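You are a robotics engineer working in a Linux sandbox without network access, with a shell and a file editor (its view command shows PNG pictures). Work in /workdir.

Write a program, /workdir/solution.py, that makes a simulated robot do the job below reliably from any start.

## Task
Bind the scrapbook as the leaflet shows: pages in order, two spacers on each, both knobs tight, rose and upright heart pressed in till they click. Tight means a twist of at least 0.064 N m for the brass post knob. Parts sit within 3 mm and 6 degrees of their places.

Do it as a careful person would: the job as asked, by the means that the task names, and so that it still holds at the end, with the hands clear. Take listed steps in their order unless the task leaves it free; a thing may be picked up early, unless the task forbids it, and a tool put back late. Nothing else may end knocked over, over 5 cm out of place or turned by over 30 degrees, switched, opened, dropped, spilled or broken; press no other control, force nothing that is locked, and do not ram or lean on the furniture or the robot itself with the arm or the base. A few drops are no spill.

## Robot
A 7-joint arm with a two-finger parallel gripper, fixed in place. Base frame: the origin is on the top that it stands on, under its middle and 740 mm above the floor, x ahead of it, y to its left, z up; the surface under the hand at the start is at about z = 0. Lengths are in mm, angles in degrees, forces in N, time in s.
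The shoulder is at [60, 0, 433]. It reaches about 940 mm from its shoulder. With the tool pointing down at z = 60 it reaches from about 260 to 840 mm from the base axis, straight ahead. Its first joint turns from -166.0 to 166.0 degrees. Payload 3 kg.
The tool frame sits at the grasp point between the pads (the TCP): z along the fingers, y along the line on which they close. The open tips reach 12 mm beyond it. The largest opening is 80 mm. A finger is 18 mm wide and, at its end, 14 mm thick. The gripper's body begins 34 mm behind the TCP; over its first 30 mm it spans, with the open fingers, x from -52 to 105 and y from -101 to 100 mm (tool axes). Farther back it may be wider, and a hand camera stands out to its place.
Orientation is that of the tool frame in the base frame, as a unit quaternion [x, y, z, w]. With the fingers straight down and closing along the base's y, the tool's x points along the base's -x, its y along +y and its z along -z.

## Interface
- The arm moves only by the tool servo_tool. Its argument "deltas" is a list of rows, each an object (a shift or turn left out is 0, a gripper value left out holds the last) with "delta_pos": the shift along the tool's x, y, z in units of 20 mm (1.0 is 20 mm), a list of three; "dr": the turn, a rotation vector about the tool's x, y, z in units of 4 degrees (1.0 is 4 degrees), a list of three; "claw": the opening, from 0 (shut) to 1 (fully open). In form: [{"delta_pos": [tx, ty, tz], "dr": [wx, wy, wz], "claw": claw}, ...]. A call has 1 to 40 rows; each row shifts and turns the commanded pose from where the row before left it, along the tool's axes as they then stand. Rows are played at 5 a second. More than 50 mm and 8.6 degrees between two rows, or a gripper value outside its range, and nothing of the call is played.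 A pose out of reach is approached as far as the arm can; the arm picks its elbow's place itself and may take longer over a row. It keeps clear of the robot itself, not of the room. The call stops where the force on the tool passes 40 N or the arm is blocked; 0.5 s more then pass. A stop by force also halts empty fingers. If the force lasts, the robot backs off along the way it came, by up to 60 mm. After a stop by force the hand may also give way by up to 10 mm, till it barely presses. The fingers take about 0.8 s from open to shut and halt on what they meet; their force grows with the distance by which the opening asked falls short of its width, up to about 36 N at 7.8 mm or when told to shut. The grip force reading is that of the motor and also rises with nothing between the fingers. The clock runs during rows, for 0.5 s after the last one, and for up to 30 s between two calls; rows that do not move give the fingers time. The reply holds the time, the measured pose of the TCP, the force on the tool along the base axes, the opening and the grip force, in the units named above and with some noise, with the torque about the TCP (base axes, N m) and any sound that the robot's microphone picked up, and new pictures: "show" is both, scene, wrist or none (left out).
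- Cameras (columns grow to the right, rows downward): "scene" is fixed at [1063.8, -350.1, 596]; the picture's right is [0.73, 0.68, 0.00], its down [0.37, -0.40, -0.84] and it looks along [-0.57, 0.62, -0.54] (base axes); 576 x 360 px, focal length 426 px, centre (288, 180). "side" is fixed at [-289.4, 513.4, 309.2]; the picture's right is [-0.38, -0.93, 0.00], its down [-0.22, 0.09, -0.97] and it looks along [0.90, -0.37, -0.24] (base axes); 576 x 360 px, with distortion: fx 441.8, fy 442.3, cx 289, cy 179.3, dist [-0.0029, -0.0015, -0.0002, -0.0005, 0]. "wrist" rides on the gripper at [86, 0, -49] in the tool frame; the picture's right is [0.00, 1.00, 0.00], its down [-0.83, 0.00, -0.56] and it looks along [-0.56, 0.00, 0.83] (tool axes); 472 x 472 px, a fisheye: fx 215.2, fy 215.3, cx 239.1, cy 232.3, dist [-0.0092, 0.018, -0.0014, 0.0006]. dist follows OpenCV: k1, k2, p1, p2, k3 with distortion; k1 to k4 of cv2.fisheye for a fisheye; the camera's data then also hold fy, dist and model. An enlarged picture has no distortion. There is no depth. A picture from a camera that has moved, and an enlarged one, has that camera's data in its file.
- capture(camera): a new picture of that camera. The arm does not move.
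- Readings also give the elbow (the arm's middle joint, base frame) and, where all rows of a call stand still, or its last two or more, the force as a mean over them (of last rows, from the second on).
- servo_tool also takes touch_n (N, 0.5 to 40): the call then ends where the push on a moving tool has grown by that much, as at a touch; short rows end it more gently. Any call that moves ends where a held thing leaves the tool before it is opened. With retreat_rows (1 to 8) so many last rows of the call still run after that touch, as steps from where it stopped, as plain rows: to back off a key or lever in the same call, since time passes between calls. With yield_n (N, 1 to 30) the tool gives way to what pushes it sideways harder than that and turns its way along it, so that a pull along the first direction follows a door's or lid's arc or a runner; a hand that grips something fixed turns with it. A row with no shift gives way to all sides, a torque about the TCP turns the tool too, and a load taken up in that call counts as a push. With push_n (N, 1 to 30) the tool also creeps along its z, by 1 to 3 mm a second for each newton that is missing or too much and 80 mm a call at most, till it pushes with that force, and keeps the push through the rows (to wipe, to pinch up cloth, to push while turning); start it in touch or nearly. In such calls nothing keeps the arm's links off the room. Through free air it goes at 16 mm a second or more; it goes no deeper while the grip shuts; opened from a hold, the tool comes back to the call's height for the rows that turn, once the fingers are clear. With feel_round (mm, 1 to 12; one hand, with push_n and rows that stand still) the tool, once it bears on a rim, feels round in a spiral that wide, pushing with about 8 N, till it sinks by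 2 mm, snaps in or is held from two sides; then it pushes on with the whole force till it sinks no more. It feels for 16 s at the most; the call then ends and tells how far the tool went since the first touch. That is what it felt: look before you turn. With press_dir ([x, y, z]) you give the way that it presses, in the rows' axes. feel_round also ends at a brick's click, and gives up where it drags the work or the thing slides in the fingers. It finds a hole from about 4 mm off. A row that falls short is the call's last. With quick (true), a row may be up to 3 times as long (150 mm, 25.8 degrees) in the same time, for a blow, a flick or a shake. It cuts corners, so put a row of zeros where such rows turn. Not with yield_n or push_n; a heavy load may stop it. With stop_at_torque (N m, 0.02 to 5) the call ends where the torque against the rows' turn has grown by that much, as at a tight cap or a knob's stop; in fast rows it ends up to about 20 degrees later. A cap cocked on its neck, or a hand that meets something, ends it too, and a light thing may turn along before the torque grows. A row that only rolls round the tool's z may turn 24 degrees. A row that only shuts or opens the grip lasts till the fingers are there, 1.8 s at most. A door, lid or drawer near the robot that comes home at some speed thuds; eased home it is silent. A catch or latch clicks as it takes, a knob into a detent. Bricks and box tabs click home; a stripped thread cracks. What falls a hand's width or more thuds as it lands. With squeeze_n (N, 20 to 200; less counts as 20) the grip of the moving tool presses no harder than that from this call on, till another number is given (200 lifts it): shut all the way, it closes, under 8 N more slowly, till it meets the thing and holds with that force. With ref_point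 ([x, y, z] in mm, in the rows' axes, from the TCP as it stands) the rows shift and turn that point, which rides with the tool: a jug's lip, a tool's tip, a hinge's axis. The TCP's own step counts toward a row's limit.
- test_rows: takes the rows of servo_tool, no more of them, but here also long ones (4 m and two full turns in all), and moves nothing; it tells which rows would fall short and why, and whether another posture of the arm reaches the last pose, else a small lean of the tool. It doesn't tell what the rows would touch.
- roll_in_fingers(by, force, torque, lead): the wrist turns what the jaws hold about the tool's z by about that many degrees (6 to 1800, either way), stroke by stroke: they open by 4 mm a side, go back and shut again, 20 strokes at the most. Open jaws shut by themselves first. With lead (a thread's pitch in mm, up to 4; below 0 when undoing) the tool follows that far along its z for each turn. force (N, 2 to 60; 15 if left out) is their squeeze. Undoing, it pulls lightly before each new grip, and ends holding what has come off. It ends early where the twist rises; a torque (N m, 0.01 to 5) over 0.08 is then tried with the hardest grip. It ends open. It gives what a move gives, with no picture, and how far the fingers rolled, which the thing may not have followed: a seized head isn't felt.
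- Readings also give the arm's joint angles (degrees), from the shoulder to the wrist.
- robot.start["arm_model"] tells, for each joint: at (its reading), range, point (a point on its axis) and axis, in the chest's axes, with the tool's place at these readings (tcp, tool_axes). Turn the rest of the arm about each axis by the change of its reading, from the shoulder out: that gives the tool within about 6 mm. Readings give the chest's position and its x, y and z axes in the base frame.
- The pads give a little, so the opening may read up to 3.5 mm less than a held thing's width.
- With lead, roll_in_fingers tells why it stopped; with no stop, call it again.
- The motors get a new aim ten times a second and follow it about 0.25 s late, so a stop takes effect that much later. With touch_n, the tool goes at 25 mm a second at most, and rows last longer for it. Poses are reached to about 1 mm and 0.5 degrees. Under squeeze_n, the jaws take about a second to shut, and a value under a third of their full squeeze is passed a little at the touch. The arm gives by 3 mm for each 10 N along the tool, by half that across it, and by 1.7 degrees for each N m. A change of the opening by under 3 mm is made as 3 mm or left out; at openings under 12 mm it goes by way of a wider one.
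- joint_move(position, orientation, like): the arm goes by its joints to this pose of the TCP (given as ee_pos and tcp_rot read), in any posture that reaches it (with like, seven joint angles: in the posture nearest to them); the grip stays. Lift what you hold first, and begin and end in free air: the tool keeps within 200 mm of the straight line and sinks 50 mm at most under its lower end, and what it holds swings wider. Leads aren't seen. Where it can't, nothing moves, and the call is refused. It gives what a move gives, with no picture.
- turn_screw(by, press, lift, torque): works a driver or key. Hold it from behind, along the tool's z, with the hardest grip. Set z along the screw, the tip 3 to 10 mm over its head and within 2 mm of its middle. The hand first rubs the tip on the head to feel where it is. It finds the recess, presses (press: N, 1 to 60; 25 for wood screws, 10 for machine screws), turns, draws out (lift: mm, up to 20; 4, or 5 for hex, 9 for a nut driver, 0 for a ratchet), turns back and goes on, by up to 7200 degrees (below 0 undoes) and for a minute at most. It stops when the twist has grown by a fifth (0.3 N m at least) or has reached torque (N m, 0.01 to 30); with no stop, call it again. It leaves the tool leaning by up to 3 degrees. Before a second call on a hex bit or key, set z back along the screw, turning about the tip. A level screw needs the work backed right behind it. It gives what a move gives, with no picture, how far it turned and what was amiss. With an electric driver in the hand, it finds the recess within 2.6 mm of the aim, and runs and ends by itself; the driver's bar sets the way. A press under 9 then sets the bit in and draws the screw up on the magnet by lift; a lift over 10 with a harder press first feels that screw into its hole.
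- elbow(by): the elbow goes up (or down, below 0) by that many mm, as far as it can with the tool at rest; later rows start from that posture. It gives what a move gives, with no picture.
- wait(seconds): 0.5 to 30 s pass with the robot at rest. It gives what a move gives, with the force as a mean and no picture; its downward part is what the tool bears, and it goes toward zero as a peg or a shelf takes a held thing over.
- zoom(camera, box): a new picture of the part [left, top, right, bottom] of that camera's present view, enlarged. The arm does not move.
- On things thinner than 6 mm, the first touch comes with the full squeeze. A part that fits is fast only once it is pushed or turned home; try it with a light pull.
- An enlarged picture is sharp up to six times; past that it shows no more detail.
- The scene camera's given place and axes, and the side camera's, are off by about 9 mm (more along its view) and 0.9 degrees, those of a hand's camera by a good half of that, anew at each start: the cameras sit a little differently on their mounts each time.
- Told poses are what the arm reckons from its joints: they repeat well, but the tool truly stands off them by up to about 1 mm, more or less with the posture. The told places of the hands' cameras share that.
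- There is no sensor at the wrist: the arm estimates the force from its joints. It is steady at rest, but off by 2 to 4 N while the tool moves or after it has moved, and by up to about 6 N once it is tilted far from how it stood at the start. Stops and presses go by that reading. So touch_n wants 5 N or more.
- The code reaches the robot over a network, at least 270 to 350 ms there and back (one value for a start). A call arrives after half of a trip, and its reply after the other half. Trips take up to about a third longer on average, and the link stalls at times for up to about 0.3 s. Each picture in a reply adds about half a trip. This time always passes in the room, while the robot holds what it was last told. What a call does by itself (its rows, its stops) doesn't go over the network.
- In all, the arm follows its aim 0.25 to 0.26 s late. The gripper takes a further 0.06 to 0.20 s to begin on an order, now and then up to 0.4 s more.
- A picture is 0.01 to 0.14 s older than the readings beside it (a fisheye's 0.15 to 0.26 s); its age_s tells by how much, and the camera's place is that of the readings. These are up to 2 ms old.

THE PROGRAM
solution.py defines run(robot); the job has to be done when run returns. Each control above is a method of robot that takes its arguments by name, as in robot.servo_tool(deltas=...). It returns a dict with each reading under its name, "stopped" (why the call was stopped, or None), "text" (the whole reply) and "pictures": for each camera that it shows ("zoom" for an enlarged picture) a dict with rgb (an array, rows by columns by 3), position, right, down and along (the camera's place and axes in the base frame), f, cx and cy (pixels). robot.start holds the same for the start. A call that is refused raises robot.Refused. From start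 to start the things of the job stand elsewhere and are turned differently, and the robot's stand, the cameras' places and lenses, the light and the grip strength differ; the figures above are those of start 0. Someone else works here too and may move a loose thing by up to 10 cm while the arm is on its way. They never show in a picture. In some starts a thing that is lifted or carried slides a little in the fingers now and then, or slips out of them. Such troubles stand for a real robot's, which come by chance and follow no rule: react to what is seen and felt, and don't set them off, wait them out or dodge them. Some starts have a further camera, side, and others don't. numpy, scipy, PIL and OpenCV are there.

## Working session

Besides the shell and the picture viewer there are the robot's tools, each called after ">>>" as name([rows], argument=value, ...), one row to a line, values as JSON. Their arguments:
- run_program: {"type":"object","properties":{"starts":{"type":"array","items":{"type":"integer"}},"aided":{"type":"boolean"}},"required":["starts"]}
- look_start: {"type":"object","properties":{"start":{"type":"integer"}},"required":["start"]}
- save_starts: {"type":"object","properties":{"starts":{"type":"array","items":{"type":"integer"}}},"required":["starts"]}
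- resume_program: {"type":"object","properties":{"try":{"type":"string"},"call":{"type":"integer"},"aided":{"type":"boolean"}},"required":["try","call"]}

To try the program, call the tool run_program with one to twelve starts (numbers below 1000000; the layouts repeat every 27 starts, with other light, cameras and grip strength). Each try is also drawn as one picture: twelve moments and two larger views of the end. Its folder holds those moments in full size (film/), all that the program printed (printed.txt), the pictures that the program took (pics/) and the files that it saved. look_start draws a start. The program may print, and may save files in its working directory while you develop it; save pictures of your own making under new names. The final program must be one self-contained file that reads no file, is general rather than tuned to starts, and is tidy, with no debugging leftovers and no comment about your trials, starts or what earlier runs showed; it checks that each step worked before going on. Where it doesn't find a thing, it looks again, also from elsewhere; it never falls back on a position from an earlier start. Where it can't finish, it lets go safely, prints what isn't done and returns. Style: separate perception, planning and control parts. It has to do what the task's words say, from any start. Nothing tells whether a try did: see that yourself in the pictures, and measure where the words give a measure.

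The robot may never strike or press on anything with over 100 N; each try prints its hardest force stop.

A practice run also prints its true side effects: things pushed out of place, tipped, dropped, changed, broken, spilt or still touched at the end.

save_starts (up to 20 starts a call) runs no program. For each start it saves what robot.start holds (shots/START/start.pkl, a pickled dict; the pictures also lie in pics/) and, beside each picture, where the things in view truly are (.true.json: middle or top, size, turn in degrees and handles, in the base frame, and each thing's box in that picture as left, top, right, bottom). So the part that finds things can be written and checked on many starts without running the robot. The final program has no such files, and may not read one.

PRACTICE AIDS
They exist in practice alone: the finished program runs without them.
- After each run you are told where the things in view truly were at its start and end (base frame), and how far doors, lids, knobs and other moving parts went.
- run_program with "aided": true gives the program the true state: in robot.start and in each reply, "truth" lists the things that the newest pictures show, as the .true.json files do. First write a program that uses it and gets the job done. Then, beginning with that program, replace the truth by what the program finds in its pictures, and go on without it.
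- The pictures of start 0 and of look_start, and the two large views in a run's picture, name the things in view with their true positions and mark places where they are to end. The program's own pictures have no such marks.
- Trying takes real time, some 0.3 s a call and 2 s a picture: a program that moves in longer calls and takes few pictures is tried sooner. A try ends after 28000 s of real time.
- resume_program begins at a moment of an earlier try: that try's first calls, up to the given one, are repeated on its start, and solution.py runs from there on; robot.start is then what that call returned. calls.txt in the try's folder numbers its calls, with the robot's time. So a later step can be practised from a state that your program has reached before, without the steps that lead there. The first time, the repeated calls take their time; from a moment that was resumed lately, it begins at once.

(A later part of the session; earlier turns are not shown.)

```bash
cd /workdir; cat src/e_find.py
```

```text
def match_patches(plan, patches, count, barred=None, core=None):
    """The level poses at which coloured patches fit a plan best, best first, with their scores.

    The core, if any, is a part of the drawing that has to fit by itself as well.
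    """
    middle = patches[0][0].mean(0)
    half = int(np.linalg.norm(patches[0][0] - middle, axis=1).max() / plan.step) + 1
    emphasis = np.float32([1, 3, 3])
    picture = cv2.copyMakeBorder(plan.tones * emphasis, *[half] * 4, cv2.BORDER_REPLICATE)
    picture -= picture.mean((0, 1))
    picture += np.random.default_rng(0).normal(0, 0.03, picture.shape).astype(np.float32)

    def draw(polygons, turn):
        drawing = np.zeros((2 * half + 1, 2 * half + 1, 3), np.float32)
        for corners, value in polygons:
            cells = ((corners - middle) @ spin(UP, turn).T)[:, :2] / plan.step + half
            cv2.fillConvexPoly(drawing, np.int32(8 * cells), np.float64(value).tolist(), shift=3)
        return drawing

    zones = [[corners for corners, _ in patches]] + ([] if core is None else [[core]])
    found = []
    for turn in range(0, 360, 12):
        drawing = draw([(corners, tones(colour) * emphasis) for corners, colour in patches], turn)
        masks = [draw([(corners, (1, 1, 1)) for corners in zone], turn) for zone in zones]
        scores = np.mean([np.nan_to_num(cv2.matchTemplate(picture, drawing, cv2.TM_CCOEFF_NORMED,
                                                          mask=mask)) for mask in masks], axis=0)
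        scores[~plan.seen if barred is None else barred | ~plan.seen] = -1
        row, column = np.unravel_index(np.argmax(scores), scores.shape)
        centred = level_pose(plan.point(column, row), yaw(plan.frame) + turn)
        found.append((float(scores[row, column]), centred @ pose(at=-middle)))
    return sorted(found, key=lambda match: -match[0])[:count]


def best_fit(shape, starts, views, reaches, stiffness=LOOSE, tied=False):
    """The best of the fits from several starting poses, and its agreement with the views."""
    places = [fit(shape, start, views, reaches, stiffness, start if tied else None) for start in starts]
    return max(((place, agreement(shape, place, views)) for place in places), key=lambda one: one[1])


def find_book(view):
    """The book's rough pose in a wide view from high up, or None."""
    plan = Plan([view], pose(at=(0, 0, MAT_TOP + 4)), (100, 900), (-750, 750), 5)
    score, place = match_patches(plan, BOOK_PATCHES, 1, core=AROUND_JIG)[0]
    return raised(place, -4) if score > 0.4 else None


def sharpen_book(book, view):
    """The book's pose in a nearer view, given a rough one, and its agreement with the view."""
    plan = Plan([view], raised(book, 6), (-130, 230), (-160, 160), 2.5)
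    matches = match_patches(plan, [(AROUND_JIG, BROWN), *BOOK_PATCHES[2:]], 4)
    return best_fit(BOOK_SHAPE, [raised(place, -6) for _, place in matches], [view],
                    (7, 6, 5, 4, 3, 2, 2), springs((20, 20, 15), (1, 1, 15)), tied=True)


def find_leaflet(book, views):
    """The leaflet stands behind the mat; this finds just where."""
    starts = [book @ pose(at=(48 + x, y, -MAT_TOP)) for x in (-14, 0, 14) for y in range(190, 260, 8)]
    return best_fit(LEAFLET_SHAPE, starts, views, (10, 6, 4, 2), springs((20, 20, 0.1), (0.1, 0.1, 3)),
                    tied=True)


def nearest_views(views, point, count):
    seeing = [view for view in views if view.sees(point[None])[0]]
    return sorted(seeing, key=lambda view: view.pixel_size(point))[:count]


def sheet_by_colour(place, views):
    """Which sheet lies at a pose, told by the colour of its face beside that of its spine."""
    def hue(x0, x1):
        points = apply(place, lattice(x0, x1, -40, 40, PAGE_THICK, 4))
        seen = [view.tones_at(points[None])[0][view.sees(points)] for view in views]
        return np.median(np.vstack([np.zeros((1, 3)), *seen]), axis=0)[1:]

    shift = (hue(20, 31) + hue(90, 104)) / 2 - hue(-8, 12)
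    return min(SHEETS, key=lambda kind: np.linalg.norm(
        shift - (tones(kind.patches[0][1]) - tones(BEIGE))[1:]))


def find_sheet(kind, plan, views, barred):
    """The pose of a page or of the cover, first by its colours and then by its edges, or None."""
    best, best_score = None, 0.4
    core = rectangle(*JIG, 0) if kind is FRONT_COVER else None
    patches = kind.patches if core is None else [(core, BROWN), *kind.patches]
    for likeness, start in match_patches(plan, patches, 5, barred):
        if likeness < 0.4:
            break
        near = nearest_views(views, apply(start, kind.middle), 2)
        starts = [raised(start, -drop) for drop in (4, 12)]
        place, score = best_fit(kind.shape, starts, near, (8, 6, 5, 4, 3, 2, 2), springs(8, 3))
        if score > best_score and sheet_by_colour(place, near) is kind:
            best, best_score = place, score
    return best


Cue = namedtuple('Cue', 'blend radius threshold height')
CUES = {'red': Cue((0, 0, 1), 15, 0.3, 18), 'yellow': Cue((0, 1, 0), 9, 0.15, 10),
        'light': Cue((1, 1 / 3, 2 / 3), 8, 0.15, 6)}


def spot_small_parts(plan, eye, solids, stands):
    """Cue, place and strength of each small blob that stands out from the mat or the table."""
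    spots = []
    hidden = plan.shadow(solids, eye, 2.5) | ~plan.seen
    behind_stands = plan.shadow(stands, eye, 1.5)
    for cue, (blend, radius, threshold, _) in CUES.items():
        tone = plan.tones @ np.float32(blend)
        free = np.float32(~hidden if cue == 'red' else ~hidden & ~behind_stands)
        total, share = (cv2.GaussianBlur(layer, (0, 0), 14 / plan.step) for layer in (tone * free, free))
        tone = np.where(free, tone, total / (share + 1e-6)).astype(np.float32)
        tone = cv2.GaussianBlur(tone, (0, 0), 1 / plan.step)
        rise = cv2.morphologyEx(tone, cv2.MORPH_TOPHAT, disc(1.7 * radius / plan.step)) * free
        kernel = np.float32(disc(radius / plan.step))
        strength = cv2.filter2D(np.minimum(rise, 3 * threshold), -1, kernel / kernel.sum())
        strength = cv2.GaussianBlur(strength, (0, 0), 2 / plan.step) / threshold
        peaks = (strength > 1) & (strength == cv2.dilate(strength, disc(1.2 * radius / plan.step)))
        for row, column in np.argwhere(peaks):
            point = plan.point(column, row)
            if all(np.linalg.norm(point - other) > CUES[name].radius + 3 for name, other, _ in spots):
                spots.append((cue, point, float(strength[row, column])))
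    return spots


def resting_poses(kind, eye, point, floors):
    """Ways in which a small part could lie on one of the floors, behind a spot seen from the eye."""
    for lean, towards in kind.leans:
        tipped = spin(spin(UP, towards) @ Y, lean)
        alike = kind in (SPACER, KNOB) and lean % 180 == 0
        for turn in (0,) if alike else range(0, 360, 30):
            axes = spin(UP, turn) @ tipped
            for floor in floors:
                middle = at_height(point, eye, floor - ((kind.points - kind.middle) @ axes[2]).min())
                yield pose(axes, middle - axes @ kind.middle)


FINE = (2, 1.5, 1, 1, 0.6, 0.6)


def recognise(kinds, views, point, floors):
    """Which of the kinds lies at a spot of the first view, how, and how well the views agree."""
    results = []
    for kind in kinds:
        places = [fit(kind.shape, start, views, (4, 3, 2))
                  for start in resting_poses(kind, views[0].eye, point, floors)]
        places.sort(key=lambda place: -agreement(kind.shape, place, views, 1.0))
        results.append((kind, *best_fit(kind.shape, places[:6], views, FINE)))
    return max(results, key=lambda result: result[2])


def measure_hold(kind, expected, view):
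    """The hand's pose in the frame of the part that it holds, and how well the view agrees."""
    place, axes = view.hand @ np.linalg.inv(expected), view.hand[:3, :3]
    stiffness = springs((2, 1, 2), (4, 8, 4), axes)
    best = best_fit(kind.shape, [place], [view], (2.5, *FINE), stiffness, tied=True)
    if best[1] < 0.65:
        slips = [np.r_[axes @ (x, 0, z), axes[:, 1] * np.radians(swing)]
                 for x in (-4, 0, 4) for z in (-3, 0, 3) for swing in (-24, -12, -4, 4, 12, 24)]
        about = pose(at=kind.middle)
        starts = [moved(place @ about, slip) @ np.linalg.inv(about) for slip in slips]
        other = best_fit(kind.shape, starts, [view], (3, *FINE), stiffness, tied=True)
        best = other if other[1] > best[1] + 0.08 else best
    return np.linalg.inv(best[0]) @ view.hand, best[1]


class Thing:
    """A part. One with a strength was only spotted from afar, and may be of a like kind."""

    def __init__(self, kind, place, strength=None):
        self.kind, self.place, self.strength = kind, place, strength
        self.rough, self.tries = strength is not None, 0

    @property
    def middle(self):
        return apply(self.place, self.kind.middle)

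    @property
    def solids(self):
        if self.rough:
            radius = self.kind.radius + 2
            return [self.middle + lathe((radius, -radius), (radius, 0.5 * radius), (4, radius))]
        return [apply(self.place, solid) for solid in self.kind.solids]


class Scene:
    """Where the book, the leaflet and the loose parts are, and what is on the book already."""

    def __init__(self, book):
        self.book, self.loose, self.built = book, [], []
        self.leaflet = book @ pose(at=(48, MAT[3], -MAT_TOP))

    def on_board(self, *solids):
        return [apply(self.book, solid) for solid in solids]

    def stands(self):
        return self.on_board(*(apply(stand, STAND_BODY) for stand in STANDS))

    def large_solids(self):
        """All that stands on the mat or the table and is no small loose part."""
        face = apply(self.leaflet, LEAFLET_FACE)
        things = self.built + [thing for thing in self.loose if thing.kind.sheet]
        back_block = slab(BLOCK, 0, COVER_THICK + BLOCK_THICK)
        return [*self.on_board(slab(JIG, 0, 6.2), back_block, *POSTS, BEYOND_BOARD),
                np.vstack([face, face * [1, 1, 0]]), ROBOT_STAND,
                *(solid for thing in things for solid in thing.solids)]

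    def solids(self):
        small = [solid for thing in self.loose if not thing.kind.sheet for solid in thing.solids]
        return [*self.on_board(slab(MAT, -MAT_TOP, 0)), *self.large_solids(), *self.stands(), *small]

    def floors(self, point, around):
        """The heights of what a part near a point may rest on: mat, table, or the hole of a stand."""
        x, y, _ = apply(np.linalg.inv(self.book), point)
        inside = min(x - MAT[0], MAT[1] - x, y - MAT[2], MAT[3] - y)
        near_stand = any(level_distance((x, y), stand[:2, 3]) < around for stand in STANDS)
        levels = ((0, inside > -around), (-MAT_TOP, inside < around), (6, near_stand))
        return [self.book[2, 3] + level for level, possible in levels if possible]

    def spots(self, view, plan):
        """Rough things for the small parts that a view shows on a plan."""
        things = []
        for cue, point, strength in spot_small_parts(plan, view.eye, self.large_solids(), self.stands()):
            kind = next(kind for kind in SMALL_PARTS if kind.cue == cue)
            middle = at_height(point, view.eye, self.floors(point, 0)[0] + CUES[cue].height)
            things.append(Thing(kind, pose(at=middle - kind.middle), strength))
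        return things

    def take_stock(self, views):
        """Finds the leaflet and the loose parts in wide views."""
        leaflet, score = find_leaflet(self.book, views)
        self.leaflet = leaflet if score > 0.5 else self.leaflet
        frame, area = raised(self.book, 4), ((-500, 550), (-330, 300))
        plan = Plan(views, frame, *area, 3.5)
        self.loose = []
        for kind in SHEETS:
            if all(thing.kind is not kind for thing in self.built):
                barred = plan.shadow(self.large_solids(), frame[:3, 3] + 1e5 * UP, 10)
                place = find_sheet(kind, plan, views, barred)
                self.loose += [] if place is None else [Thing(kind, place)]
        spotted = [(view.pixel_size(thing.middle), view, thing)
                   for view in views for thing in self.spots(view, Plan([view], frame, *area, 1.5))]
        for _, view, thing in sorted(spotted, key=lambda one: one[0]):
            new = all(level_distance(thing.middle, other.middle) > 13 for other in self.loose)
            trusted = nearest_views(views, thing.middle, 2 if thing.strength > 1.5 else 1)
            self.loose += [thing] if new and view in trusted else []

    def identify(self, thing, views):
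        """Works out from close views just how a part lies, and any small ones right next to it."""
        if thing.kind.sheet:
            starts = [raised(thing.place, rise) for rise in (0, -5, 5)]
            place, _ = best_fit(thing.kind.shape, starts, views, (6, 4, 3, *FINE))
            self.loose.remove(thing)
            if is_there(thing.kind, place, views) and sheet_by_colour(place, views) is thing.kind:
                self.loose.append(Thing(thing.kind, place))
            return
        near = [other for other in self.loose if level_distance(other.middle, thing.middle) < 40]
        self.loose = [other for other in self.loose if other.kind.sheet or other not in near]
        plan = Plan(views[:1], pose(at=thing.middle), (-70, 70), (-70, 70), 1)
        for spot in sorted(self.spots(views[0], plan), key=lambda one: -one.strength):
            known = any(level_distance(spot.middle, other.middle) < 10 for other in self.loose)
            if level_distance(spot.middle, thing.middle) < 46 and not known:
                kinds = [kind for kind in SMALL_PARTS if kind.cue == spot.kind.cue]
                kind, place, _ = recognise(kinds, views, spot.middle, self.floors(spot.middle, 10))
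                if is_there(kind, place, views):
                    self.loose.append(Thing(kind, place))
                elif spot.strength > 1.3:
                    spot.tries = int(level_distance(spot.middle, thing.middle) < 15) + thing.tries
                    self.loose.append(spot)


def is_there(kind, place, views):
    """Whether the views bear out a part at a pose: all of them together, and each by itself."""
    scores = [agreement(kind.shape, place, [view]) for view in views]
    return np.mean(scores) > 0.45 and min(scores) > 0.3


def centred(kind, place, hand):
    """The hand's pose in a part's frame, once the fingers have drawn the part into their middle."""
    hold = np.linalg.inv(place) @ hand
    across = (kind.solids[0] - hold[:3, 3]) @ hold[:3, 1]
    return shifted(hold, hold[:3, 1] * (across.min() + across.max()) / 2)


def find_on_seat(kind, seat, view):
    """The pose of a part that should be in its seat or just over it, and how well the view agrees."""
    rises = {KNOB: (0, 3, 6), HEART: (0, 2), ROSE: (0, 2)}.get(kind, (0,))
    turns = {HEART: (0, -12, 12), ROSE: range(0, 360, 15)}.get(kind, (0,))
    starts = [seat @ level_pose((0, 0, rise), turn) for rise in rises for turn in turns]
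    stiffness = springs(2, 3) if kind.sheet else springs((0.3, 0.3, 3), (2, 2, 10))
    return best_fit(kind.shape, starts, [view], (3, *FINE), stiffness, tied=True)


def is_home(kind, place, seat):
    """Whether a part sits in its seat, with something to spare."""
    turn = 0 if kind.round else abs(wrap(yaw(place) - yaw(seat)))
    return apart(place, seat)[0] < 1.8 and tilt(place) < 4.5 and turn < 4
```

```bash
cd /workdir; cat src/f_plan.py src/g_arm.py
```

```text
# ======================================================================================
# Planning
# ======================================================================================

def wrist_of(hand):
    return hand[:3, 3] - 210 * hand[:3, 2] - SHOULDER


def twist_of(hand):
    """How far the hand is turned on the wrist; near 47 and 407 the last joint is at its end."""
    return (heading_of(hand) - bearing(wrist_of(hand)) - 47) % 360 + 47


def strain(hand):
    """0 for a pose that the arm takes with ease, 1 at the limit of what it can do."""
    wrist, fingers, twist = wrist_of(hand), hand[:3, 2], twist_of(hand)
    lengthwise = wrist @ fingers
    reach = np.hypot(lengthwise, np.sqrt(wrist @ wrist - lengthwise ** 2) - 88)
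    return max(0, (275 - reach) / 60, (reach - 680) / 39, (92 - twist) / 50, (twist - 362) / 50)


def box_points(low, high, step):
    """Points on the front and the sides of a box in the tool's axes."""
    spans = [np.linspace(a, b, int(np.ceil((b - a) / step)) + 1) for a, b in zip(low, high)]
    points = np.stack(np.meshgrid(*spans), -1).reshape(-1, 3)
    return points[(points[:, 0] == low[0]) | (points[:, 0] == high[0]) | (points[:, 2] == high[2])]


@functools.cache
def hand_points(narrow, wide):
    """Points on the hand and the wrist, with the fingers anywhere between two openings."""
    fingers = [box_points(low, high, 3) for low, high in finger_boxes(narrow, wide)]
    body = [box_points(low - 2.5, high + 2.5, 5.5 if high[2] > -50 else 11) for low, high in BODY_BOXES]
    return np.vstack([*fingers, *body, ring(140, -150, 40), ring(100, -150, 30)])


def carried_points(kind, hold):
    """Points on a held part, in the tool's axes."""
    underside = lattice(PAGE[0], 120, *COVER[2:], 0, 8) if kind.sheet else kind.points[:0]
    return apply(np.linalg.inv(hold), np.vstack([kind.points, underside]))


class Room:
    """A map of heights over the table, in cells of 1 mm, to keep the hand off all that is there."""

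    CORNER, SIZE = np.array([-560, -380]), np.array([1220, 880])

    def __init__(self, scene):
        self.book, self.grown = scene.book, {}
        self.frame = pose(at=(*-self.CORNER, MAT_TOP)) @ np.linalg.inv(scene.book)
        self.heights = np.zeros(self.SIZE, np.float32)
        for solid in scene.solids():
            self.draw(apply(self.frame, solid))

    def draw(self, solid):
        low = np.clip(np.floor(solid[:, :2].min(0)), 0, self.SIZE - 1).astype(int)
        high = np.clip(np.ceil(solid[:, :2].max(0)) + 1, low + 1, self.SIZE).astype(int)
        xs, ys = np.mgrid[low[0]:high[0], low[1]:high[1]] + 0.5
        top = np.full(xs.shape, np.inf)
        for a, b, c, d in ConvexHull(np.vstack([solid, solid * [1, 1, 0] - UP])).equations:
            if c > -0.5:
                top = np.minimum(top, -(a * xs + b * ys + d) / max(c, 1e-3))
        cells = self.heights[low[0]:high[0], low[1]:high[1]]
        np.maximum(cells, top, out=cells, casting='same_kind')

    def above(self, points, margin):
        """How high points are above whatever stands within a margin of them."""
        if margin not in self.grown:
            self.grown[margin] = cv2.dilate(self.heights, disc(margin))
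        local = apply(self.frame, points)
        cells = np.clip(local[:, :2].astype(int), 0, self.SIZE - 1)
        return local[:, 2] - self.grown[margin][cells[:, 0], cells[:, 1]]

    def clearance(self, hand, points, margin):
        return float(self.above(apply(hand, points), margin).min())

    def in_sight(self, eye, point):
        return self.above(np.linspace(point + 22 * unit(eye - point), eye, 40), 3).min() > 0

    def free_spots(self, radius):
        """Points on the mat or the table with nothing else within a radius."""
        grid = lattice(MAT[0], MAT[1], -220, MAT[3] - 60, 0, 22)
        cells = (grid[:, :2] - self.CORNER).astype(int)
        spots = []
        for level in (MAT_TOP, 0):
            even = np.uint8(np.abs(self.heights - level) < 0.5)
            free = cv2.distanceTransform(even, cv2.DIST_L2, 5)[cells[:, 0], cells[:, 1]] > radius
            spots += list(apply(self.book, grid[free] + (level - MAT_TOP) * UP))
        return spots


def swing(a, b):
    """Poses from a to b on an arc about the arm's base, the hand turning the way that it can."""
    turn = twist_of(b) - twist_of(a) + bearing(wrist_of(b)) - bearing(wrist_of(a))
    poses = line(a, b, 35, 8, turn)
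    ends = [(level_distance(end[:2, 3], SHOULDER), bearing(end[:3, 3] - SHOULDER)) for end in (a, b)]
    for step, (radius, around) in zip(poses, np.linspace(*ends, len(poses) + 1)[1:]):
        step[:2, 3] = (SHOULDER + radius * spin(UP, around)[:, 0])[:2]
    return poses


def free_height(room, hand, points):
    """The least height of the TCP at which the hand can move about freely where it is."""
    lowest = apply(hand, points)[:, 2].min() - MAT_TOP
    return hand[2, 3] - min(room.clearance(hand, points, 10) - 10, lowest - 36)


def route(room, start, goal, points):
    """Poses from start to goal: straight up, over whatever is in the way, and straight down."""
    height = max(free_height(room, step, points) for step in [start, *swing(start, goal)])
    top, over = (raised(end, max(0, height - end[2, 3])) for end in (start, goal))
    up = [*line(start, top, 40, 8), top] if top[2, 3] > start[2, 3] + 2 else []
    down = [over, *line(over, goal, 30, 8)] if over[2, 3] > goal[2, 3] + 2 else [goal]
    return up + swing(top, over) + down


def hover_over(room, hand, points, least):
    """The pose straight above, from which the hand can go elsewhere."""
    return raised(hand, max(least, free_height(room, hand, points) - hand[2, 3]))


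def viewpoints(room, point, slant, distance, heading, pitch, unlike=None):
    """Poses of the hand, best first, from which the camera sees a point.

    The point is to lie at about a distance from the camera, and at a slant to the fingers' way.
    Heading and pitch are wishes. The view is to differ from that of the eye named as unlike.
    """
    options = []
    for turn, lean, extra in itertools.product(range(-165, 181, 15), {pitch, *range(-30, 46, 15)},
                                               (0, 25, 60)):
        axes = hand_axes(heading + turn, lean)
        sight = CAMERA_ON_HAND[:3, 3] + (distance + extra) * spin(Y, -slant)[:, 2]
        hand = pose(axes, point - axes @ sight)
        cost = abs(turn) / 60 + abs(lean - pitch) / 15 + extra / 30
        options += [(cost + 4 * strain(hand), hand)] if strain(hand) < 0.9 else []
    points = hand_points(0, FULL_OPENING)
    for _, hand in sorted(options, key=lambda option: option[0]):
        eye = apply(hand, CAMERA_ON_HAND[:3, 3])
        if (free_height(room, hand, points) < hand[2, 3] + 1 and room.in_sight(eye, point)
                and (unlike is None or angle(eye - point, unlike - point) > 24)):
            yield hand


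Hold = namedtuple('Hold', 'cost matrix width')  # the matrix is the hand's pose in the part's frame
Stance = namedtuple('Stance', 'cost hand')
Pick = namedtuple('Pick', 'cost hold grasp drop')
FINGER_GAP = 4


def width_across(kind, hold):
    return round(np.ptp(kind.solids[0] @ hold[:3, 1]))


@functools.cache
def holds_for(kind):
    """Ways to hold a kind of part, the surest first."""
    holds = []
    pitches = {sign * size for sign in (-1, 1) for size in (0, 7, 14, 20, 25, 31, 37, 46, 55, 64, 73, 90)}
    pitches |= {pitch + 180 for pitch in pitches if kind is not SPACER}
    slides = (0, -9, 9, -17, 17) if kind.sheet else (0,)
    for (rank, heading), pitch in itertools.product(enumerate(kind.headings), pitches):
        axes = hand_axes(heading, pitch)
        across = (kind.solids[0] - kind.middle) @ axes[:, 1]
        for slide, aside, depth in itertools.product(slides, (0, -3, 3, -6, 6), kind.depths):
            pinch = kind.middle + slide * spin(UP, heading)[:, 0]
            hold = pose(axes, pinch - axes @ (aside, -(across.min() + across.max()) / 2, depth))
            over_face = apply(hold, [[-9, 0, TIP], [9, 0, TIP]])[:, 2].min() - kind.solids[0][:, 2].min()
            if not kind.sheet or abs(pitch) < 40 and 0.9 < over_face < 2.7:
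                cost = (abs(wrap(pitch)) / 22 + abs(slide) / 14 + abs(aside) / 5
                        + abs(depth - kind.depths[0]) / 2 + 2 * (rank // 2))
                holds.append(Hold(cost, hold, round(np.ptp(across))))
    return sorted(holds, key=lambda hold: hold.cost)


def alike(kind, place):
    """The poses that count as the same for a part; for a round one, its y axis is level in the first."""
    if not kind.round:
        return [place]
    if kind is SPACER and tilt(place) > 90:
        place = place @ FLIPPED
    uphill = bearing(place[2, :2]) if tilt(place) > 3 else 0
    places = [place @ pose(spin(UP, uphill + turn)) for turn in range(0, 360, 15)]
    return places + [one @ FLIPPED for one in places if kind is SPACER and tilt(place) > 65]


def stances(room, hands, width, now, rise=0.0):
    """Those poses of the hand that are free and in reach, best first; it may stay higher by the rise."""
    points, found = hand_points(width, min(width + 2 * FINGER_GAP, FULL_OPENING)), []
    for hand in hands:
        if abs(hand[2, 1]) > 0.26 or hand[2, 2] > -0.45:
            continue
        effort = max(strain(hand), strain(raised(hand, 50)))
        lift = max(0.0, 0.4 - room.clearance(hand, points, 1)) if effort < 1 else np.inf
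        if lift <= rise:
            hand = raised(hand, lift)
            crowding = sum(room.clearance(hand, points, margin) < 0 for margin in (2, 4, 7))
            turning = abs(twist_of(hand) - twist_of(now)) / 200
            found.append(Stance(3 * effort + 0.7 * crowding + lift / 8 + turning, hand))
    return sorted(found, key=lambda stance: stance.cost)


def seat_stances(room, kind, hold, seat, now):
    """Where the hand may let go of a part that it puts in its seat, best first."""
    if kind is KNOB:
        off_axis = np.linalg.norm(hold[:2, 3]) > 1.2 or angle(hold[:3, 2], -UP) > 4
        hands = [place @ hold for place in alike(kind, seat) if not off_axis]
        return stances(room, [hand for hand in hands if 140 < twist_of(hand) < 320], 25, now)
    to_post_top = POST_TOP - apply(np.linalg.inv(room.book), seat[:3, 3])[2]
    rise = {SPACER: min(24, to_post_top - 6), HEART: 4.5, ROSE: 5.0}.get(kind, 0)
    return stances(room, [place @ hold for place in alike(kind, seat)], width_across(kind, hold), now, rise)


def rest_stances(room, kind, hold, now):
    """Where the hand may put a part down so that it comes to lie the usual way, best first."""
    lean, towards = kind.leans[0]
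    usual = spin(spin(UP, towards) @ Y, lean)
    wish = (now[:3, 3] + 2 * apply(room.book, (48, -60, 0))) / 3
    spots = room.free_spots(80 if kind.sheet else 42) or room.free_spots(74 if kind.sheet else 25)
    spots.sort(key=lambda spot: level_distance(spot, wish) + 10 * (MAT_TOP - spot[2])
               + 2 * abs(level_distance(spot, SHOULDER) - 470))
    turns = (0, 180) if kind.sheet else range(0, 360, 30)
    centre = (54, 0, 0) if kind.sheet else kind.middle
    closing = usual @ hold[:3, 1]
    levelled = turn_between(closing, closing * [1, 1, 0]) @ usual
    found = []
    for rest in sorted(range(-120, 121, 8), key=abs) if not kind.sheet else (0, -4, 4, -8, 8):
        hands = []
        for spot, turn in itertools.product(spots[:30:5], turns):
            axes = spin(UP, yaw(room.book) + turn) @ levelled @ spin(hold[:3, 1], rest)
            at = spot - axes @ centre * [1, 1, 0] - (kind.points @ axes[2]).min() * UP
            hands.append(pose(axes, at) @ hold)
        found += [Stance(cost + abs(rest) / 15, hand)
                  for cost, hand in stances(room, hands, width_across(kind, hold), now, 4.0)]
        if found and abs(rest) / 15 > min(stance.cost for stance in found):
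            break
    return sorted(found, key=lambda stance: stance.cost)


def plan_picks(room, thing, seat, now):
    """Ways to pick a part up, best first: for its seat, or else to put it down in a better way."""
    places, direct, indirect = alike(thing.kind, thing.place), [], []
    enough = np.inf
    for hold in holds_for(thing.kind):
        if hold.cost > enough:
            break
        grasps = stances(room, [place @ hold.matrix for place in places], hold.width, now)[:2]
        drops = seat_stances(room, thing.kind, hold.matrix, seat, grasps[0].hand) if grasps else []
        for cost, hand in grasps:
            if drops:
                direct.append(Pick(hold.cost + cost + drops[0].cost, hold, hand, drops[0].hand))
                enough = min(enough, hold.cost + cost + drops[0].cost / 2 + 0.3)
            else:
                indirect.append(Pick(hold.cost + cost, hold, hand, None))
    yield from sorted(direct, key=lambda pick: pick.cost)[:8]
    for pick in sorted(indirect, key=lambda pick: pick.cost)[:10]:
        for rest in rest_stances(room, thing.kind, pick.hold.matrix, pick.grasp)[:1]:
            yield pick._replace(drop=rest.hand)


# ======================================================================================
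# Control
# ======================================================================================

class Arm:
    """Moves the hand, works the gripper and takes pictures."""

    MOST_ROWS = 40

    def __init__(self, robot):
        self.robot, self.reading = robot, robot.start
        picture = robot.start['pictures']['wrist']
        self.mount = Mount(picture)
        self.offset = np.zeros(3)  # from the told place of the TCP to that which the camera implies
        self.aim = self.view_of(picture).hand  # the commanded pose

    @property
    def hand(self):
        return shifted(hand_pose(self.reading), self.offset)

    @property
    def width(self):
        return self.reading['width']

    def view_of(self, picture):
        view = View(picture, self.mount, self.width)
        self.offset = view.hand[:3, 3] - self.reading['ee_pos']
        return view

    def capture(self):
        return self.view_of(self.robot.capture(camera='wrist')['pictures']['wrist'])

    def zoom(self, point, radius):
        """An enlarged picture of what lies within a radius of a point."""
        camera, size = self.mount.camera(self.hand), self.mount.lens['rgb'].shape[0]
        half = np.clip(radius / np.linalg.norm(point - camera[:3, 3]) * self.mount.lens['f'], 40, 130)
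        middle = np.clip(to_pixels(self.mount.lens, camera, point), half, size - half)
        corners = [int(round(value)) for value in (*(middle - half), *(middle + half))]
        return self.view_of(self.robot.zoom(camera='wrist', box=corners)['pictures']['zoom'])

    def rows(self, poses):
        steps = [np.linalg.inv(a) @ b for a, b in zip([self.aim, *poses], poses)]
        return [{'delta_pos': (step[:3, 3] / 20).tolist(),
                 'dr': (Rotation.from_matrix(step[:3, :3]).as_rotvec(degrees=True) / 4).tolist()}
                for step in steps]

    def reaches(self, poses):
        """Whether the arm can follow the poses from where it is."""
        kept = np.unique(np.linspace(0, len(poses) - 1, self.MOST_ROWS).round().astype(int))
        try:
            reply = self.robot.test_rows(deltas=self.rows([poses[index] for index in kept]))
        except self.robot.Refused:
            return False
        return 'every row is in reach' in reply['text']

    def follow(self, poses, opening=None, **guards):
        """Plays the poses and a moment's rest; tells whether the hand got to the last of them."""
        poses = [*poses, poses[-1]]
        for first in range(0, len(poses), self.MOST_ROWS):
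            part = poses[first:first + self.MOST_ROWS]
            rows = self.rows(part)
            if opening is not None:
                rows[0]['claw'] = min(1.0, opening / FULL_OPENING)
            self.reading = self.robot.servo_tool(deltas=rows, **guards)
            distance, turn = apart(self.hand, part[-1])
            if self.reading['stopped'] or distance > 8 or turn > 5:
                self.aim = self.hand
                return False
            self.aim = part[-1]
        return True

    def jump(self, goal):
        """Goes to a pose by the joints, in whatever posture reaches it."""
        try:
            self.reading = self.robot.joint_move(
                position=(goal[:3, 3] - self.offset).tolist(),
                orientation=Rotation.from_matrix(goal[:3, :3]).as_quat().tolist())
        except self.robot.Refused as refusal:
            raise Trouble('a pose is out of reach') from refusal
        self.aim = self.hand

    def settle(self, goal, tolerance=0.35):
        """Nudges the hand till it is measured to be at a pose near by."""
        for _ in range(4):
            distance, turn = apart(self.hand, goal)
            if distance < tolerance and turn < 0.3:
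                break
            if distance > 8 or turn > 5:
                raise Trouble('the hand is not where it was sent')
            self.follow([moved(self.aim, twist_between(self.hand, goal) * 0.85)])
        self.aim = goal

    def lower(self, goal, touch, slow=10.0, pace=2.5):
        """Goes straight to a pose, the last stretch slowly; tells whether nothing was in the way."""
        way = goal[:3, 3] - self.aim[:3, 3]
        near = shifted(goal, -unit(way) * min(slow, np.linalg.norm(way)))
        return self.follow(line(self.aim, near, 20, 4) + line(near, goal, pace, 4), touch_n=touch)

    def lift(self, by):
        top = raised(self.aim, by)
        clear = raised(self.aim, min(by, 8))
        return self.follow(line(self.aim, clear, 4, 4) + line(clear, top, 20, 4))

    def set_opening(self, opening, **guards):
        self.follow([self.aim], opening, **guards)

    def push(self, force, **guards):
        """Pushes straight down with a force, from where the hand is."""
        rows = [{'delta_pos': [0, 0, 0]}] * 8
        self.reading = self.robot.servo_tool(deltas=rows, push_n=force, **guards,
                                             press_dir=(-self.aim[2, :3]).tolist())
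        self.aim = self.hand

    def roll(self, by, torque):
        """Screws on what is between the fingers; tells whether the twist rose to the torque."""
        self.reading = self.robot.roll_in_fingers(by=by, force=15, torque=torque, lead=1.0)
        self.aim = self.hand
        return 'rose to the torque' in (self.reading['stopped'] or '')

    def heard_click(self):
        return any(line.startswith('heard') and ('snap' in line or 'click' in line)
                   for line in self.reading['text'].splitlines())
```

```bash
cd /workdir; cat src/h_job.py; cat dev/rec.py dev/build.sh dev/ed.py
```

```text
# ======================================================================================
# The job
# ======================================================================================

KNOB_TORQUE = 0.1
PRESS_FORCES = {HEART: (12, 17, 22, 27, 32), ROSE: (10, 14, 18, 22)}


class Worker:
    """Looks about, and picks up, carries and puts down parts."""

    def __init__(self, robot):
        self.arm = Arm(robot)
        self.scene = self.room = None
        self.held = self.hold = None  # the kind of part in the fingers, and the hand's pose on it
        self.surveys = 0

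    def update_room(self):
        self.room = Room(self.scene)

    def moving_points(self, opening=None):
        widths = (self.arm.width, self.arm.width if opening is None else opening)
        points = hand_points(4 * int(min(widths) // 4), 4 * int(max(widths) // 4 + 1))
        return points if self.held is None else np.vstack([points, carried_points(self.held, self.hold)])

    def run_along(self, poses, opening=None):
        if not self.arm.follow(poses, opening):
            raise Trouble('the move was cut short')

    def travel(self, goals, opening=None):
        """Goes to the first of some poses that the arm can get to."""
        goals = list(itertools.islice(goals, 6))
        for unwound in (False, True):
            for goal in goals:
                poses = route(self.room, self.arm.aim, goal, self.moving_points(opening))
                if self.arm.reaches(poses):
                    return self.run_along(poses, opening)
            if goals and not unwound:
                self.unwind()
        raise Trouble('a place is out of reach')

    def unwind(self):
        """Takes the arm to an easy posture, high over the table."""
        self.arm.lift(max(10, 200 - self.arm.aim[2, 3]))
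        around = bearing(self.scene.book[:3, 3] - SHOULDER)
        easy = pose(hand_axes(around + 230), SHOULDER + spin(UP, around) @ (440, 0, -130))
        if not self.arm.follow(swing(self.arm.aim, easy)) or self.held is None:
            self.arm.jump(easy)

    def look(self, point, radius, slant, distance, heading=None, pitch=0, unlike=None, opening=None):
        """Goes where the camera sees a point and takes a picture; an enlarged one, given a radius."""
        heading = heading_of(self.arm.aim) if heading is None else heading
        self.travel(viewpoints(self.room, point, slant, distance, heading, pitch, unlike), opening)
        return self.arm.capture() if radius is None else self.arm.zoom(point, radius)

    def find_board(self):
        """Searches the table for the book from high up."""
        for around in (bearing(self.arm.aim[:3, 3] - SHOULDER), 0, 45, -45, 80, -80, 20, -20):
            top = raised(self.arm.aim, max(0, 360 - self.arm.aim[2, 3]))
            high = pose(hand_axes(around + 180, 30), SHOULDER + spin(UP, around) @ (415, 0, 17))
            if not self.arm.follow(line(self.arm.aim, top, 40, 8) + swing(top, high), FULL_OPENING):
                self.arm.jump(high)
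            book = find_book(self.arm.capture())
            if book is not None:
                book, score = sharpen_book(book, self.arm.zoom(apply(book, (48, 0, 0)), 170))
                if score > 0.45 and self.measure_book(book):
                    return
        raise Trouble('the book was not found')

    def measure_book(self, book):
        """Views the book from all round, to learn just where it is and how the camera is mounted."""
        self.scene, views = Scene(book), []
        self.update_room()
        around = bearing(book[:3, 3] - SHOULDER)
        for twist, slant, pitch, distance in ((130, 20, 0, 190), (180, 8, 0, 170), (225, 30, 25, 190),
                                              (270, 34, 0, 200), (320, 15, 0, 170)):
            views.append(self.look(apply(book, (44, 0, 10)), 88, slant, distance, around + twist, pitch))
            if len(views) == 1:
                book, _ = sharpen_book(book, views[0])
                drop = MAT_TOP - book[2, 3]
                book = level_pose(book[:3, 3] + drop * UP, yaw(book))
                self.arm.mount.error = self.arm.mount.error @ pose(at=drop * views[0].camera[2, :3])
            book = calibrate(self.arm.mount, BOOK_SHAPE, book, views, (7, 5, 4, 3, 2, 1.5))
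        book = calibrate(self.arm.mount, BOOK_SHAPE, book, views, (1.5, 1, 1, 0.7, 0.7))
        self.scene = Scene(level_pose(book[:3, 3], yaw(book)))
        self.update_room()
        return min(agreement(BOOK_SHAPE, book, [view]) for view in views) > 0.4

    def survey(self):
        """Looks over the whole board for the loose parts; each time from other places than the last."""
        book, near = self.scene.book, self.surveys % 2
        self.surveys += 1
        places = ([(-260, 120), (-200, -90), (40, -90), (40, 140), (330, 120), (300, -90)] if near
                  else [(-210, 40), (40, 40), (290, 40)])
        points = [apply(book, (x, y, 0)) for x, y in places]
        if level_distance(points[-1], self.arm.aim[:3, 3]) < level_distance(points[0], self.arm.aim[:3, 3]):
            points.reverse()
        views = []
        for point in points:
            radius = level_distance(point, SHOULDER)
            point[:2] = (SHOULDER + (point - SHOULDER) * np.clip(radius, 360, 700) / radius)[:2]
            views.append(self.look(point, None, 22, 260 if near else 320, yaw(book) - 90, 15,
                                   opening=FULL_OPENING))
        self.scene.take_stock(views)
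        self.update_room()

    def room_without(self, thing):
        self.scene.loose.remove(thing)
        room = Room(self.scene)
        self.scene.loose.append(thing)
        return room

    def examine(self, thing, seat):
        """Looks at a part closely, from above and at a slant; gives it as it was found, or None."""
        heading, pitch = None, 0
        if not thing.rough:
            for pick in itertools.islice(plan_picks(self.room_without(thing), thing, seat, self.arm.aim), 1):
                heading, pitch = heading_of(pick.grasp), round(pitch_of(pick.grasp))
        kind, point = thing.kind, thing.middle
        radius, slant, distance = (80, 33, 158) if kind.sheet else (52, 40, 134)
        above = self.look(point, radius + 6, 4, distance + 10, heading, max(pitch, 0), opening=FULL_OPENING)
        aside = self.look(point, radius, slant, distance, None, pitch, above.eye)
        self.scene.identify(thing, [above, aside])
        self.update_room()
        found = [other for other in self.scene.loose if level_distance(other.middle, point) < 30]
        if not found and (not thing.rough or thing.strength > 1.7):
            raise Trouble(f'a {kind.name} is not where it was')
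        return found, [above, aside]

    def find(self, kind, seat):
        """A part of a kind, known closely, and the views that show it."""
        for _ in range(8):
            likely = [thing for thing in self.scene.loose if thing.tries == 0 and
                      (thing.kind is kind or thing.rough and thing.kind.cue == kind.cue)]
            if not likely:
                break
            found, views = self.examine(max(likely, key=lambda thing: thing.strength or 1.9), seat)
            for thing in found:
                if thing.kind is kind and not thing.rough and thing.tries == 0:
                    return thing, views
        raise Trouble(f'no {kind.name} was found')

    def choose_pick(self, room, thing, seat):
        """The best way to pick a part up that the arm can go through with."""
        start = self.arm.aim
        for pick in plan_picks(room, thing, seat, start):
            over, there = raised(pick.grasp, 50), raised(pick.drop, 50)
            onward = [pick.grasp, over, *swing(over, there)[::2], there, pick.drop]
            if self.arm.reaches([*swing(start, over)[::2], over, *onward]):
                return pick
        thing.tries += 1
        raise Trouble(f'no way was found to take the {thing.kind.name}')

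    def pick_up(self, thing, views, seat):
        """Takes a part, after a last look from right above it."""
        kind, room = thing.kind, self.room_without(thing)
        pick = self.choose_pick(room, thing, seat)
        opening = min(FULL_OPENING, pick.hold.width + 2 * FINGER_GAP)
        hover = hover_over(self.room, pick.grasp, hand_points(pick.hold.width, opening), 40)
        grasp, (distance, turn) = pick.grasp, apart(hover, self.arm.aim)
        self.travel([hover], opening)
        if distance > 30 or turn > 10:
            views = [*views, self.arm.zoom(thing.middle, 80 if kind.sheet else 35)]
            place = fit(kind.shape, thing.place, views[-1:], FINE, springs((1, 1, 0.1), 0.3), thing.place)
            if agreement(kind.shape, place, views[-1:]) < 0.25:
                raise Trouble(f'the {kind.name} is not where it was')
            grasp, thing.place = place @ np.linalg.inv(thing.place) @ grasp, place
        self.close_on(kind, grasp, pick.hold.width)
        self.scene.loose.remove(thing)
        self.room, self.held, self.hold = room, kind, centred(kind, thing.place, self.arm.hand)
        top = hover_over(room, self.arm.aim, self.moving_points(), 25)
        if not self.arm.lift(top[2, 3] - self.arm.aim[2, 3]):
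            raise Trouble(f'the {kind.name} was not lifted')
        self.check_hold()

    def close_on(self, kind, grasp, width):
        """Goes down over a part and shuts the fingers on it."""
        above = raised(grasp, 12 if kind is not ROSE else 18)
        self.arm.lower(above, 8, slow=0)
        self.arm.settle(above, 0.6)
        if not self.arm.lower(grasp, 8, slow=20, pace=3) and self.arm.hand[2, 3] > grasp[2, 3] + 1.5:
            raise Trouble(f'the fingers met something on their way to the {kind.name}')
        self.arm.settle(grasp, 0.6)
        self.arm.set_opening(0, squeeze_n=kind.squeeze)
        if not width - 6 < self.arm.width < width + 3:
            self.arm.set_opening(width + 2 * FINGER_GAP)
            raise Trouble(f'the fingers did not close on the {kind.name}')

    def check_hold(self):
        """Sees how the held part sits in the fingers now."""
        if self.arm.width < 5:
            raise Trouble(f'the {self.held.name} has slipped out')
        middle = apply(self.arm.hand @ np.linalg.inv(self.hold), self.held.middle)
        view = self.arm.zoom(middle, 70 if self.held.sheet else self.held.radius + 14)
        hold, score = measure_hold(self.held, self.hold, view)
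        if score < 0.3:
            raise Trouble(f'the {self.held.name} is not seen well in the fingers')
        change, self.hold = apart(hold, self.hold), hold
        return change

    def let_go(self):
        """Opens the fingers a little and draws them up."""
        self.arm.set_opening(min(FULL_OPENING, self.arm.width + 2 * FINGER_GAP + 2))
        self.held = None
        self.arm.lift(25)

    def put_down(self):
        """Lays the held part on a free spot, the usual way up as far as the hand can turn it."""
        kind, hold = self.held, self.hold
        rests = [rest.hand for rest in rest_stances(self.room, kind, hold, self.arm.aim)]
        for rest in rests[:10]:
            hover = hover_over(self.room, rest, self.moving_points(), 20)
            if self.arm.reaches([*swing(self.arm.aim, hover), rest]):
                self.travel([hover])
                self.arm.lower(rest, 6, slow=15)
                place = self.arm.hand @ np.linalg.inv(hold)
                self.let_go()
                self.scene.loose.append(Thing(kind, place, None if kind.sheet else 3.0))
                return self.update_room()
        raise Trouble(f'there is no free spot for the {kind.name}')

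    def recover(self):
        """Frees the hand and takes stock anew."""
        self.arm.lift(30)
        if self.arm.width < 5:
            self.held = None
        if self.held is not None:
            self.put_down()
        self.survey()


class Binder(Worker):
    """Does the leaflet's steps, and sees that each is done before it goes on."""

    def __init__(self, robot):
        super().__init__(robot)
        self.delivered = False  # the step's part was let go on the book
        self.fast = False  # it was felt to go tight, or heard to click

    def do(self, step):
        kind, seat = step.kind, self.scene.book @ step.seat
        self.delivered = self.fast = False
        upset = False
        for _ in range(14):
            try:
                if upset:
                    self.recover()
                upset = False
                place = self.inspect(kind, seat) if self.delivered else None
                if place is None:
                    self.deliver(kind, seat)
                elif is_home(kind, place, seat) and (self.fast or kind not in (KNOB, HEART, ROSE)):
                    self.scene.built.append(Thing(kind, place if kind is ROSE else seat))
                    return self.update_room()
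                else:
                    self.drive_home(Thing(kind, place), seat)
            except Trouble as trouble:
                print(f'{step.name}: {trouble}')
                upset = True
        raise Trouble('too many tries')

    def deliver(self, kind, seat):
        """Fetches a part and puts it on the book, or else puts it down to take it in a better way."""
        self.delivered = self.fast = False
        self.pick_up(*self.find(kind, seat), seat)
        for attempt in range(3):
            drop = self.hover_over_seat(seat)
            if drop is None:
                break
            if self.insert(drop, feel=attempt > 0):
                self.delivered = True
                return self.tighten() if kind is KNOB else self.let_go()
            self.arm.lift(self.entry(drop)[2, 3] + 8 - self.arm.aim[2, 3])
        self.put_down()

    def entry(self, drop):
        """The hand's pose at which the held part is about to meet its post or socket."""
        lowest = apply(drop @ np.linalg.inv(self.hold), self.held.points)[:, 2].min()
        mouth = SOCKET_TOP if self.held in (HEART, ROSE) else POST_TOP
        return raised(drop, self.scene.book[2, 3] + mouth - lowest)

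    def hover_over_seat(self, seat):
        """Brings the held part over its seat; gives the pose to lower it to, or None if there is none."""
        looked = False
        for _ in range(4):
            drops = (stance.hand for stance in seat_stances(self.room, self.held, self.hold, seat, self.arm.aim))
            for drop in itertools.islice(drops, 6):
                hover = hover_over(self.room, self.entry(drop), self.moving_points(), 8)
                if self.arm.reaches([*swing(self.arm.aim, hover), drop]):
                    break
            else:
                return None
            if looked and np.less(apart(hover, self.arm.aim), (12, 12)).all():
                return drop
            self.travel([hover])
            self.check_hold()
            looked = True
        return None

    def insert(self, drop, feel):
        """Lowers the held part on to its post, or its pin into the socket; tells whether it went in."""
        kind, entry = self.held, self.entry(drop)
        self.arm.lower(raised(entry, 3), 8, slow=0)
        self.arm.settle(raised(entry, 3))
        if kind.sheet:
            self.arm.lower(raised(entry, -8), 8, slow=11, pace=2)
            if self.check_hold()[1] > 2 or self.arm.hand[2, 3] > entry[2, 3] - 5:
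                return False
            self.arm.lower(raised(drop, -0.5), 10, slow=5, pace=2)
            return self.arm.hand[2, 3] < drop[2, 3] + 2.5
        enough = {SPACER: 6.0, KNOB: 0.6}.get(kind, 2.2)
        self.arm.lower(drop, 6, slow=40, pace=1.5 if kind is not SPACER else 2.5)
        if feel and entry[2, 3] - self.arm.hand[2, 3] < enough:
            self.arm.push(8, feel_round=3)
            self.arm.lower(shifted(self.arm.aim, (drop[2, 3] - self.arm.aim[2, 3]) * UP), 6, slow=40)
        return entry[2, 3] - self.arm.hand[2, 3] > enough

    def tighten(self):
        """Screws the knob between the fingers down till it is tight."""
        self.held = None
        self.fast = any(self.arm.roll(1800, KNOB_TORQUE) for _ in range(5))
        self.arm.lift(25)

    def inspect(self, kind, seat):
        """Looks for a part at its seat; gives its pose there, or None."""
        middle = apply(seat, kind.middle)
        for turn in (0, 90):
            radius, distance = (80, 150) if kind.sheet else (kind.radius + 16, 128)
            view = self.look(middle, radius, 38, distance, heading_of(self.arm.aim) + turn,
                             round(pitch_of(self.arm.aim)) if turn == 0 else 0)
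            place, score = find_on_seat(kind, seat, view)
            if score > 0.4:
                return place
        self.delivered = False
        raise Trouble(f'the {kind.name} is not seen in its place')

    def drive_home(self, thing, seat):
        """Sees to a part that is on its post or in its socket, but not yet as it should be."""
        kind = thing.kind
        if kind in (HEART, ROSE) and (kind is ROSE or abs(wrap(yaw(thing.place) - yaw(seat))) < 3):
            return self.press(thing)
        self.delivered = False
        self.scene.loose.append(thing)
        self.update_room()

    def press(self, thing):
        """Presses the heart or the rose into its socket with the shut fingers, till it clicks."""
        top = apply(thing.place, (0, 0, thing.kind.points[:, 2].max()))
        hands = [pose(hand_axes(yaw(self.scene.book) + turn), top + TIP * UP) for turn in range(0, 360, 15)]
        found = stances(self.room, hands, 0, self.arm.aim)
        self.travel((raised(stance.hand, 25) for stance in found), 0)
        self.arm.lower(raised(self.arm.aim, -32), 5, slow=16, pace=1.2)
        self.fast = self.arm.heard_click()
        for force in PRESS_FORCES[thing.kind]:
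            if not self.fast:
                self.arm.push(force)
                self.fast = self.arm.heard_click()
        self.arm.lift(25)

    def withdraw(self):
        """Puts down whatever is in the fingers and takes the hand clear."""
        self.arm.lift(30)
        if self.held is not None and self.arm.width > 5:
            try:
                self.put_down()
            except Trouble:
                self.arm.lower(raised(self.arm.aim, -self.arm.aim[2, 3]), 6, slow=0)
                self.let_go()
        self.arm.lift(max(10, 220 - self.arm.aim[2, 3]))


def run(robot):
    binder, steps = Binder(robot), leaflet_steps()
    try:
        binder.find_board()
        binder.survey()
        while steps:
            binder.do(steps[0])
            steps.pop(0)
        print('The scrapbook is bound.')
    except (Trouble, robot.Refused) as trouble:
        print(f'Stopped: {trouble}. Not done: {", ".join(step.name for step in steps)}.')
    binder.withdraw()


# ---- development wrapper
import pickle as _pickle, time as _time, sys as _sys, traceback as _tb
_LOG = [None]
def say(*a):
    print(*a, file=_LOG[0] or _sys.stdout, flush=True)
class Recorder:
    def __init__(self, robot):
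        self._r, self.start, self.Refused = robot, robot.start, robot.Refused
        self._f = open('replies.pkl', 'wb'); _LOG[0] = open('log.txt', 'w'); self._n = 0; self._t0 = _time.time()
        _pickle.dump(('start', {}, robot.start), self._f)
    def __getattr__(self, name):
        def call(**k):
            self._n += 1
            short = ' '.join('%s=%s' % (a, len(b) if a == 'deltas' else np.round(b, 2).tolist() if isinstance(b, list) else b) for a, b in k.items() if a != 'camera')
            try:
                r = getattr(self._r, name)(**k)
            except self.Refused as e:
                _pickle.dump((name, k, str(e)), self._f); say('  #%d' % self._n, name, short, 'REFUSED', e); raise
            _pickle.dump((name, k, r), self._f); self._f.flush()
            keep = [l for l in r['text'].split('\n') if not l.startswith(('chest', 'elbow', 'tcp_rot', 'joints allow', 'torque', 'grasp_f', 'truth', 'picture'))]
            text = ' ; '.join(keep).replace('ee_pos: ', '').replace('wrist_force: ', 'F').replace('joint angles: ', 'q').replace('width: ', 'w').replace('time: ', 't')
            say('  #%d w%d' % (self._n, _time.time() - self._t0), name.replace('servo_tool', 'go'), short, text[:420])
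            return r
        return call
def _b(p):
    return 'None' if p is None else '%s t%.1f y%.1f' % (np.round(p[:3, 3], 1).tolist(), tilt(p), yaw(p))
def _h(p):
    return 'None' if p is None else '%s h%.0f p%.0f tw%.0f' % (np.round(p[:3, 3], 1).tolist(), heading_of(p), pitch_of(p), twist_of(p))
def _inhand(h):
    p = np.linalg.inv(h)
    return 'part at %s z-axis %s' % (np.round(p[:3, 3], 2).tolist(), np.round(np.degrees(np.arcsin(np.clip(p[:2, 2], -1, 1))), 1).tolist())
def _spy(owner, name, after=None, before=None):
    f = owner[name] if isinstance(owner, dict) else getattr(owner, name)
    def g(*a, **k):
        if before: say('>', name, before(*a, **k))
        t = _time.process_time(); r = f(*a, **k); t = _time.process_time() - t
        if after: say('<', name, after(r, *a, **k), '(%.1fs)' % t if t > 1 else '')
        return r
    if isinstance(owner, dict): owner[name] = g
    else: setattr(owner, name, g)
_G = globals()
_spy(_G, 'find_book', lambda r, *a: _b(r))
_spy(_G, 'sharpen_book', lambda r, *a: '%s %.2f' % (_b(r[0]), r[1]))
_spy(Worker, 'measure_book', lambda r, s, b: '%s %s mount %s %s' % (r, _b(s.scene.book), np.round(s.arm.mount.error[:3, 3], 2), np.round(Rotation.from_matrix(s.arm.mount.error[:3, :3]).as_rotvec(degrees=True), 2)))
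_spy(Scene, 'take_stock', lambda r, s, v: 'leaflet %s ' % _b(np.linalg.inv(s.book) @ s.leaflet) + '; '.join('%s %s %s' % (t.kind.name, np.round(t.middle).astype(int).tolist(), '%.1f' % t.strength if t.rough else 't%.0f' % tilt(t.place)) for t in s.loose))
_spy(_G, 'recognise', lambda r, *a: '%s %s %.2f' % (r[0].name, _b(r[1]), r[2]))
_spy(_G, 'is_there', lambda r, k, p, V: '%s %s %s %s' % (r, k.name, _b(p), [round(agreement(k.shape, p, [v]), 2) for v in V]))
_spy(Worker, 'choose_pick', lambda r, *a: 'cost %.1f w%d %s grasp %s drop %s' % (r.cost, r.hold.width, _inhand(r.hold.matrix), _h(r.grasp), _h(r.drop)))
_spy(_G, 'measure_hold', lambda r, k, e, v: '%s %.2f (expected %s) turn %.1f' % (_inhand(r[0]), r[1], _inhand(e), apart(r[0], e)[1]))
_spy(_G, 'find_on_seat', lambda r, k, s, v: '%s %.2f' % (_b(np.linalg.inv(s) @ r[0]), r[1]))
_spy(Binder, 'insert', lambda r, s, d, feel: '%s depth %.1f left %.1f' % (r, s.entry(d)[2, 3] - s.arm.hand[2, 3], s.arm.hand[2, 3] - d[2, 3]), lambda s, d, feel: _h(d))
_spy(Binder, 'do', None, lambda s, st: '======== ' + st.name)
for _n in ('survey', 'recover', 'put_down', 'unwind'): _spy(Worker, _n, None, lambda *a: '')
_print = print
def print(*a, **k):
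    if 'file' not in k: _print('!!', *a, file=_LOG[0] or _sys.stdout, flush=True)
    if _LOG[0] or 'file' in k: _print(*a, **k)
_run = run
def run(robot):
    robot = Recorder(robot)
    try:
        _run(robot)
    except Exception:
        say(_tb.format_exc()); raise
    say('END')
#!/bin/bash
cd /workdir; cat src/*.py > tmp/all.py; if [ "$1" = final ]; then cp tmp/all.py solution.py; else cat tmp/all.py dev/rec.py $1 > solution.py; fi; python -m pyflakes solution.py 2>/dev/null; python -c "import ast;ast.parse(open('solution.py').read())"; wc -l solution.py
def sub(name, old, new, count=1):
    import glob
    path=glob.glob('/workdir/src/%s_*.py'%name)[0] if len(name)==1 else name
    s=open(path).read(); assert old in s, (path, old); open(path,'w').write(s.replace(old,new,count))
def between(name, first, last, new):
    import glob
    path=glob.glob('/workdir/src/%s_*.py'%name)[0] if len(name)==1 else name
    s=open(path).read(); a=s.index(first); b=s.index(last,a+1) if last else len(s); open(path,'w').write(s[:a]+new+s[b:])
```

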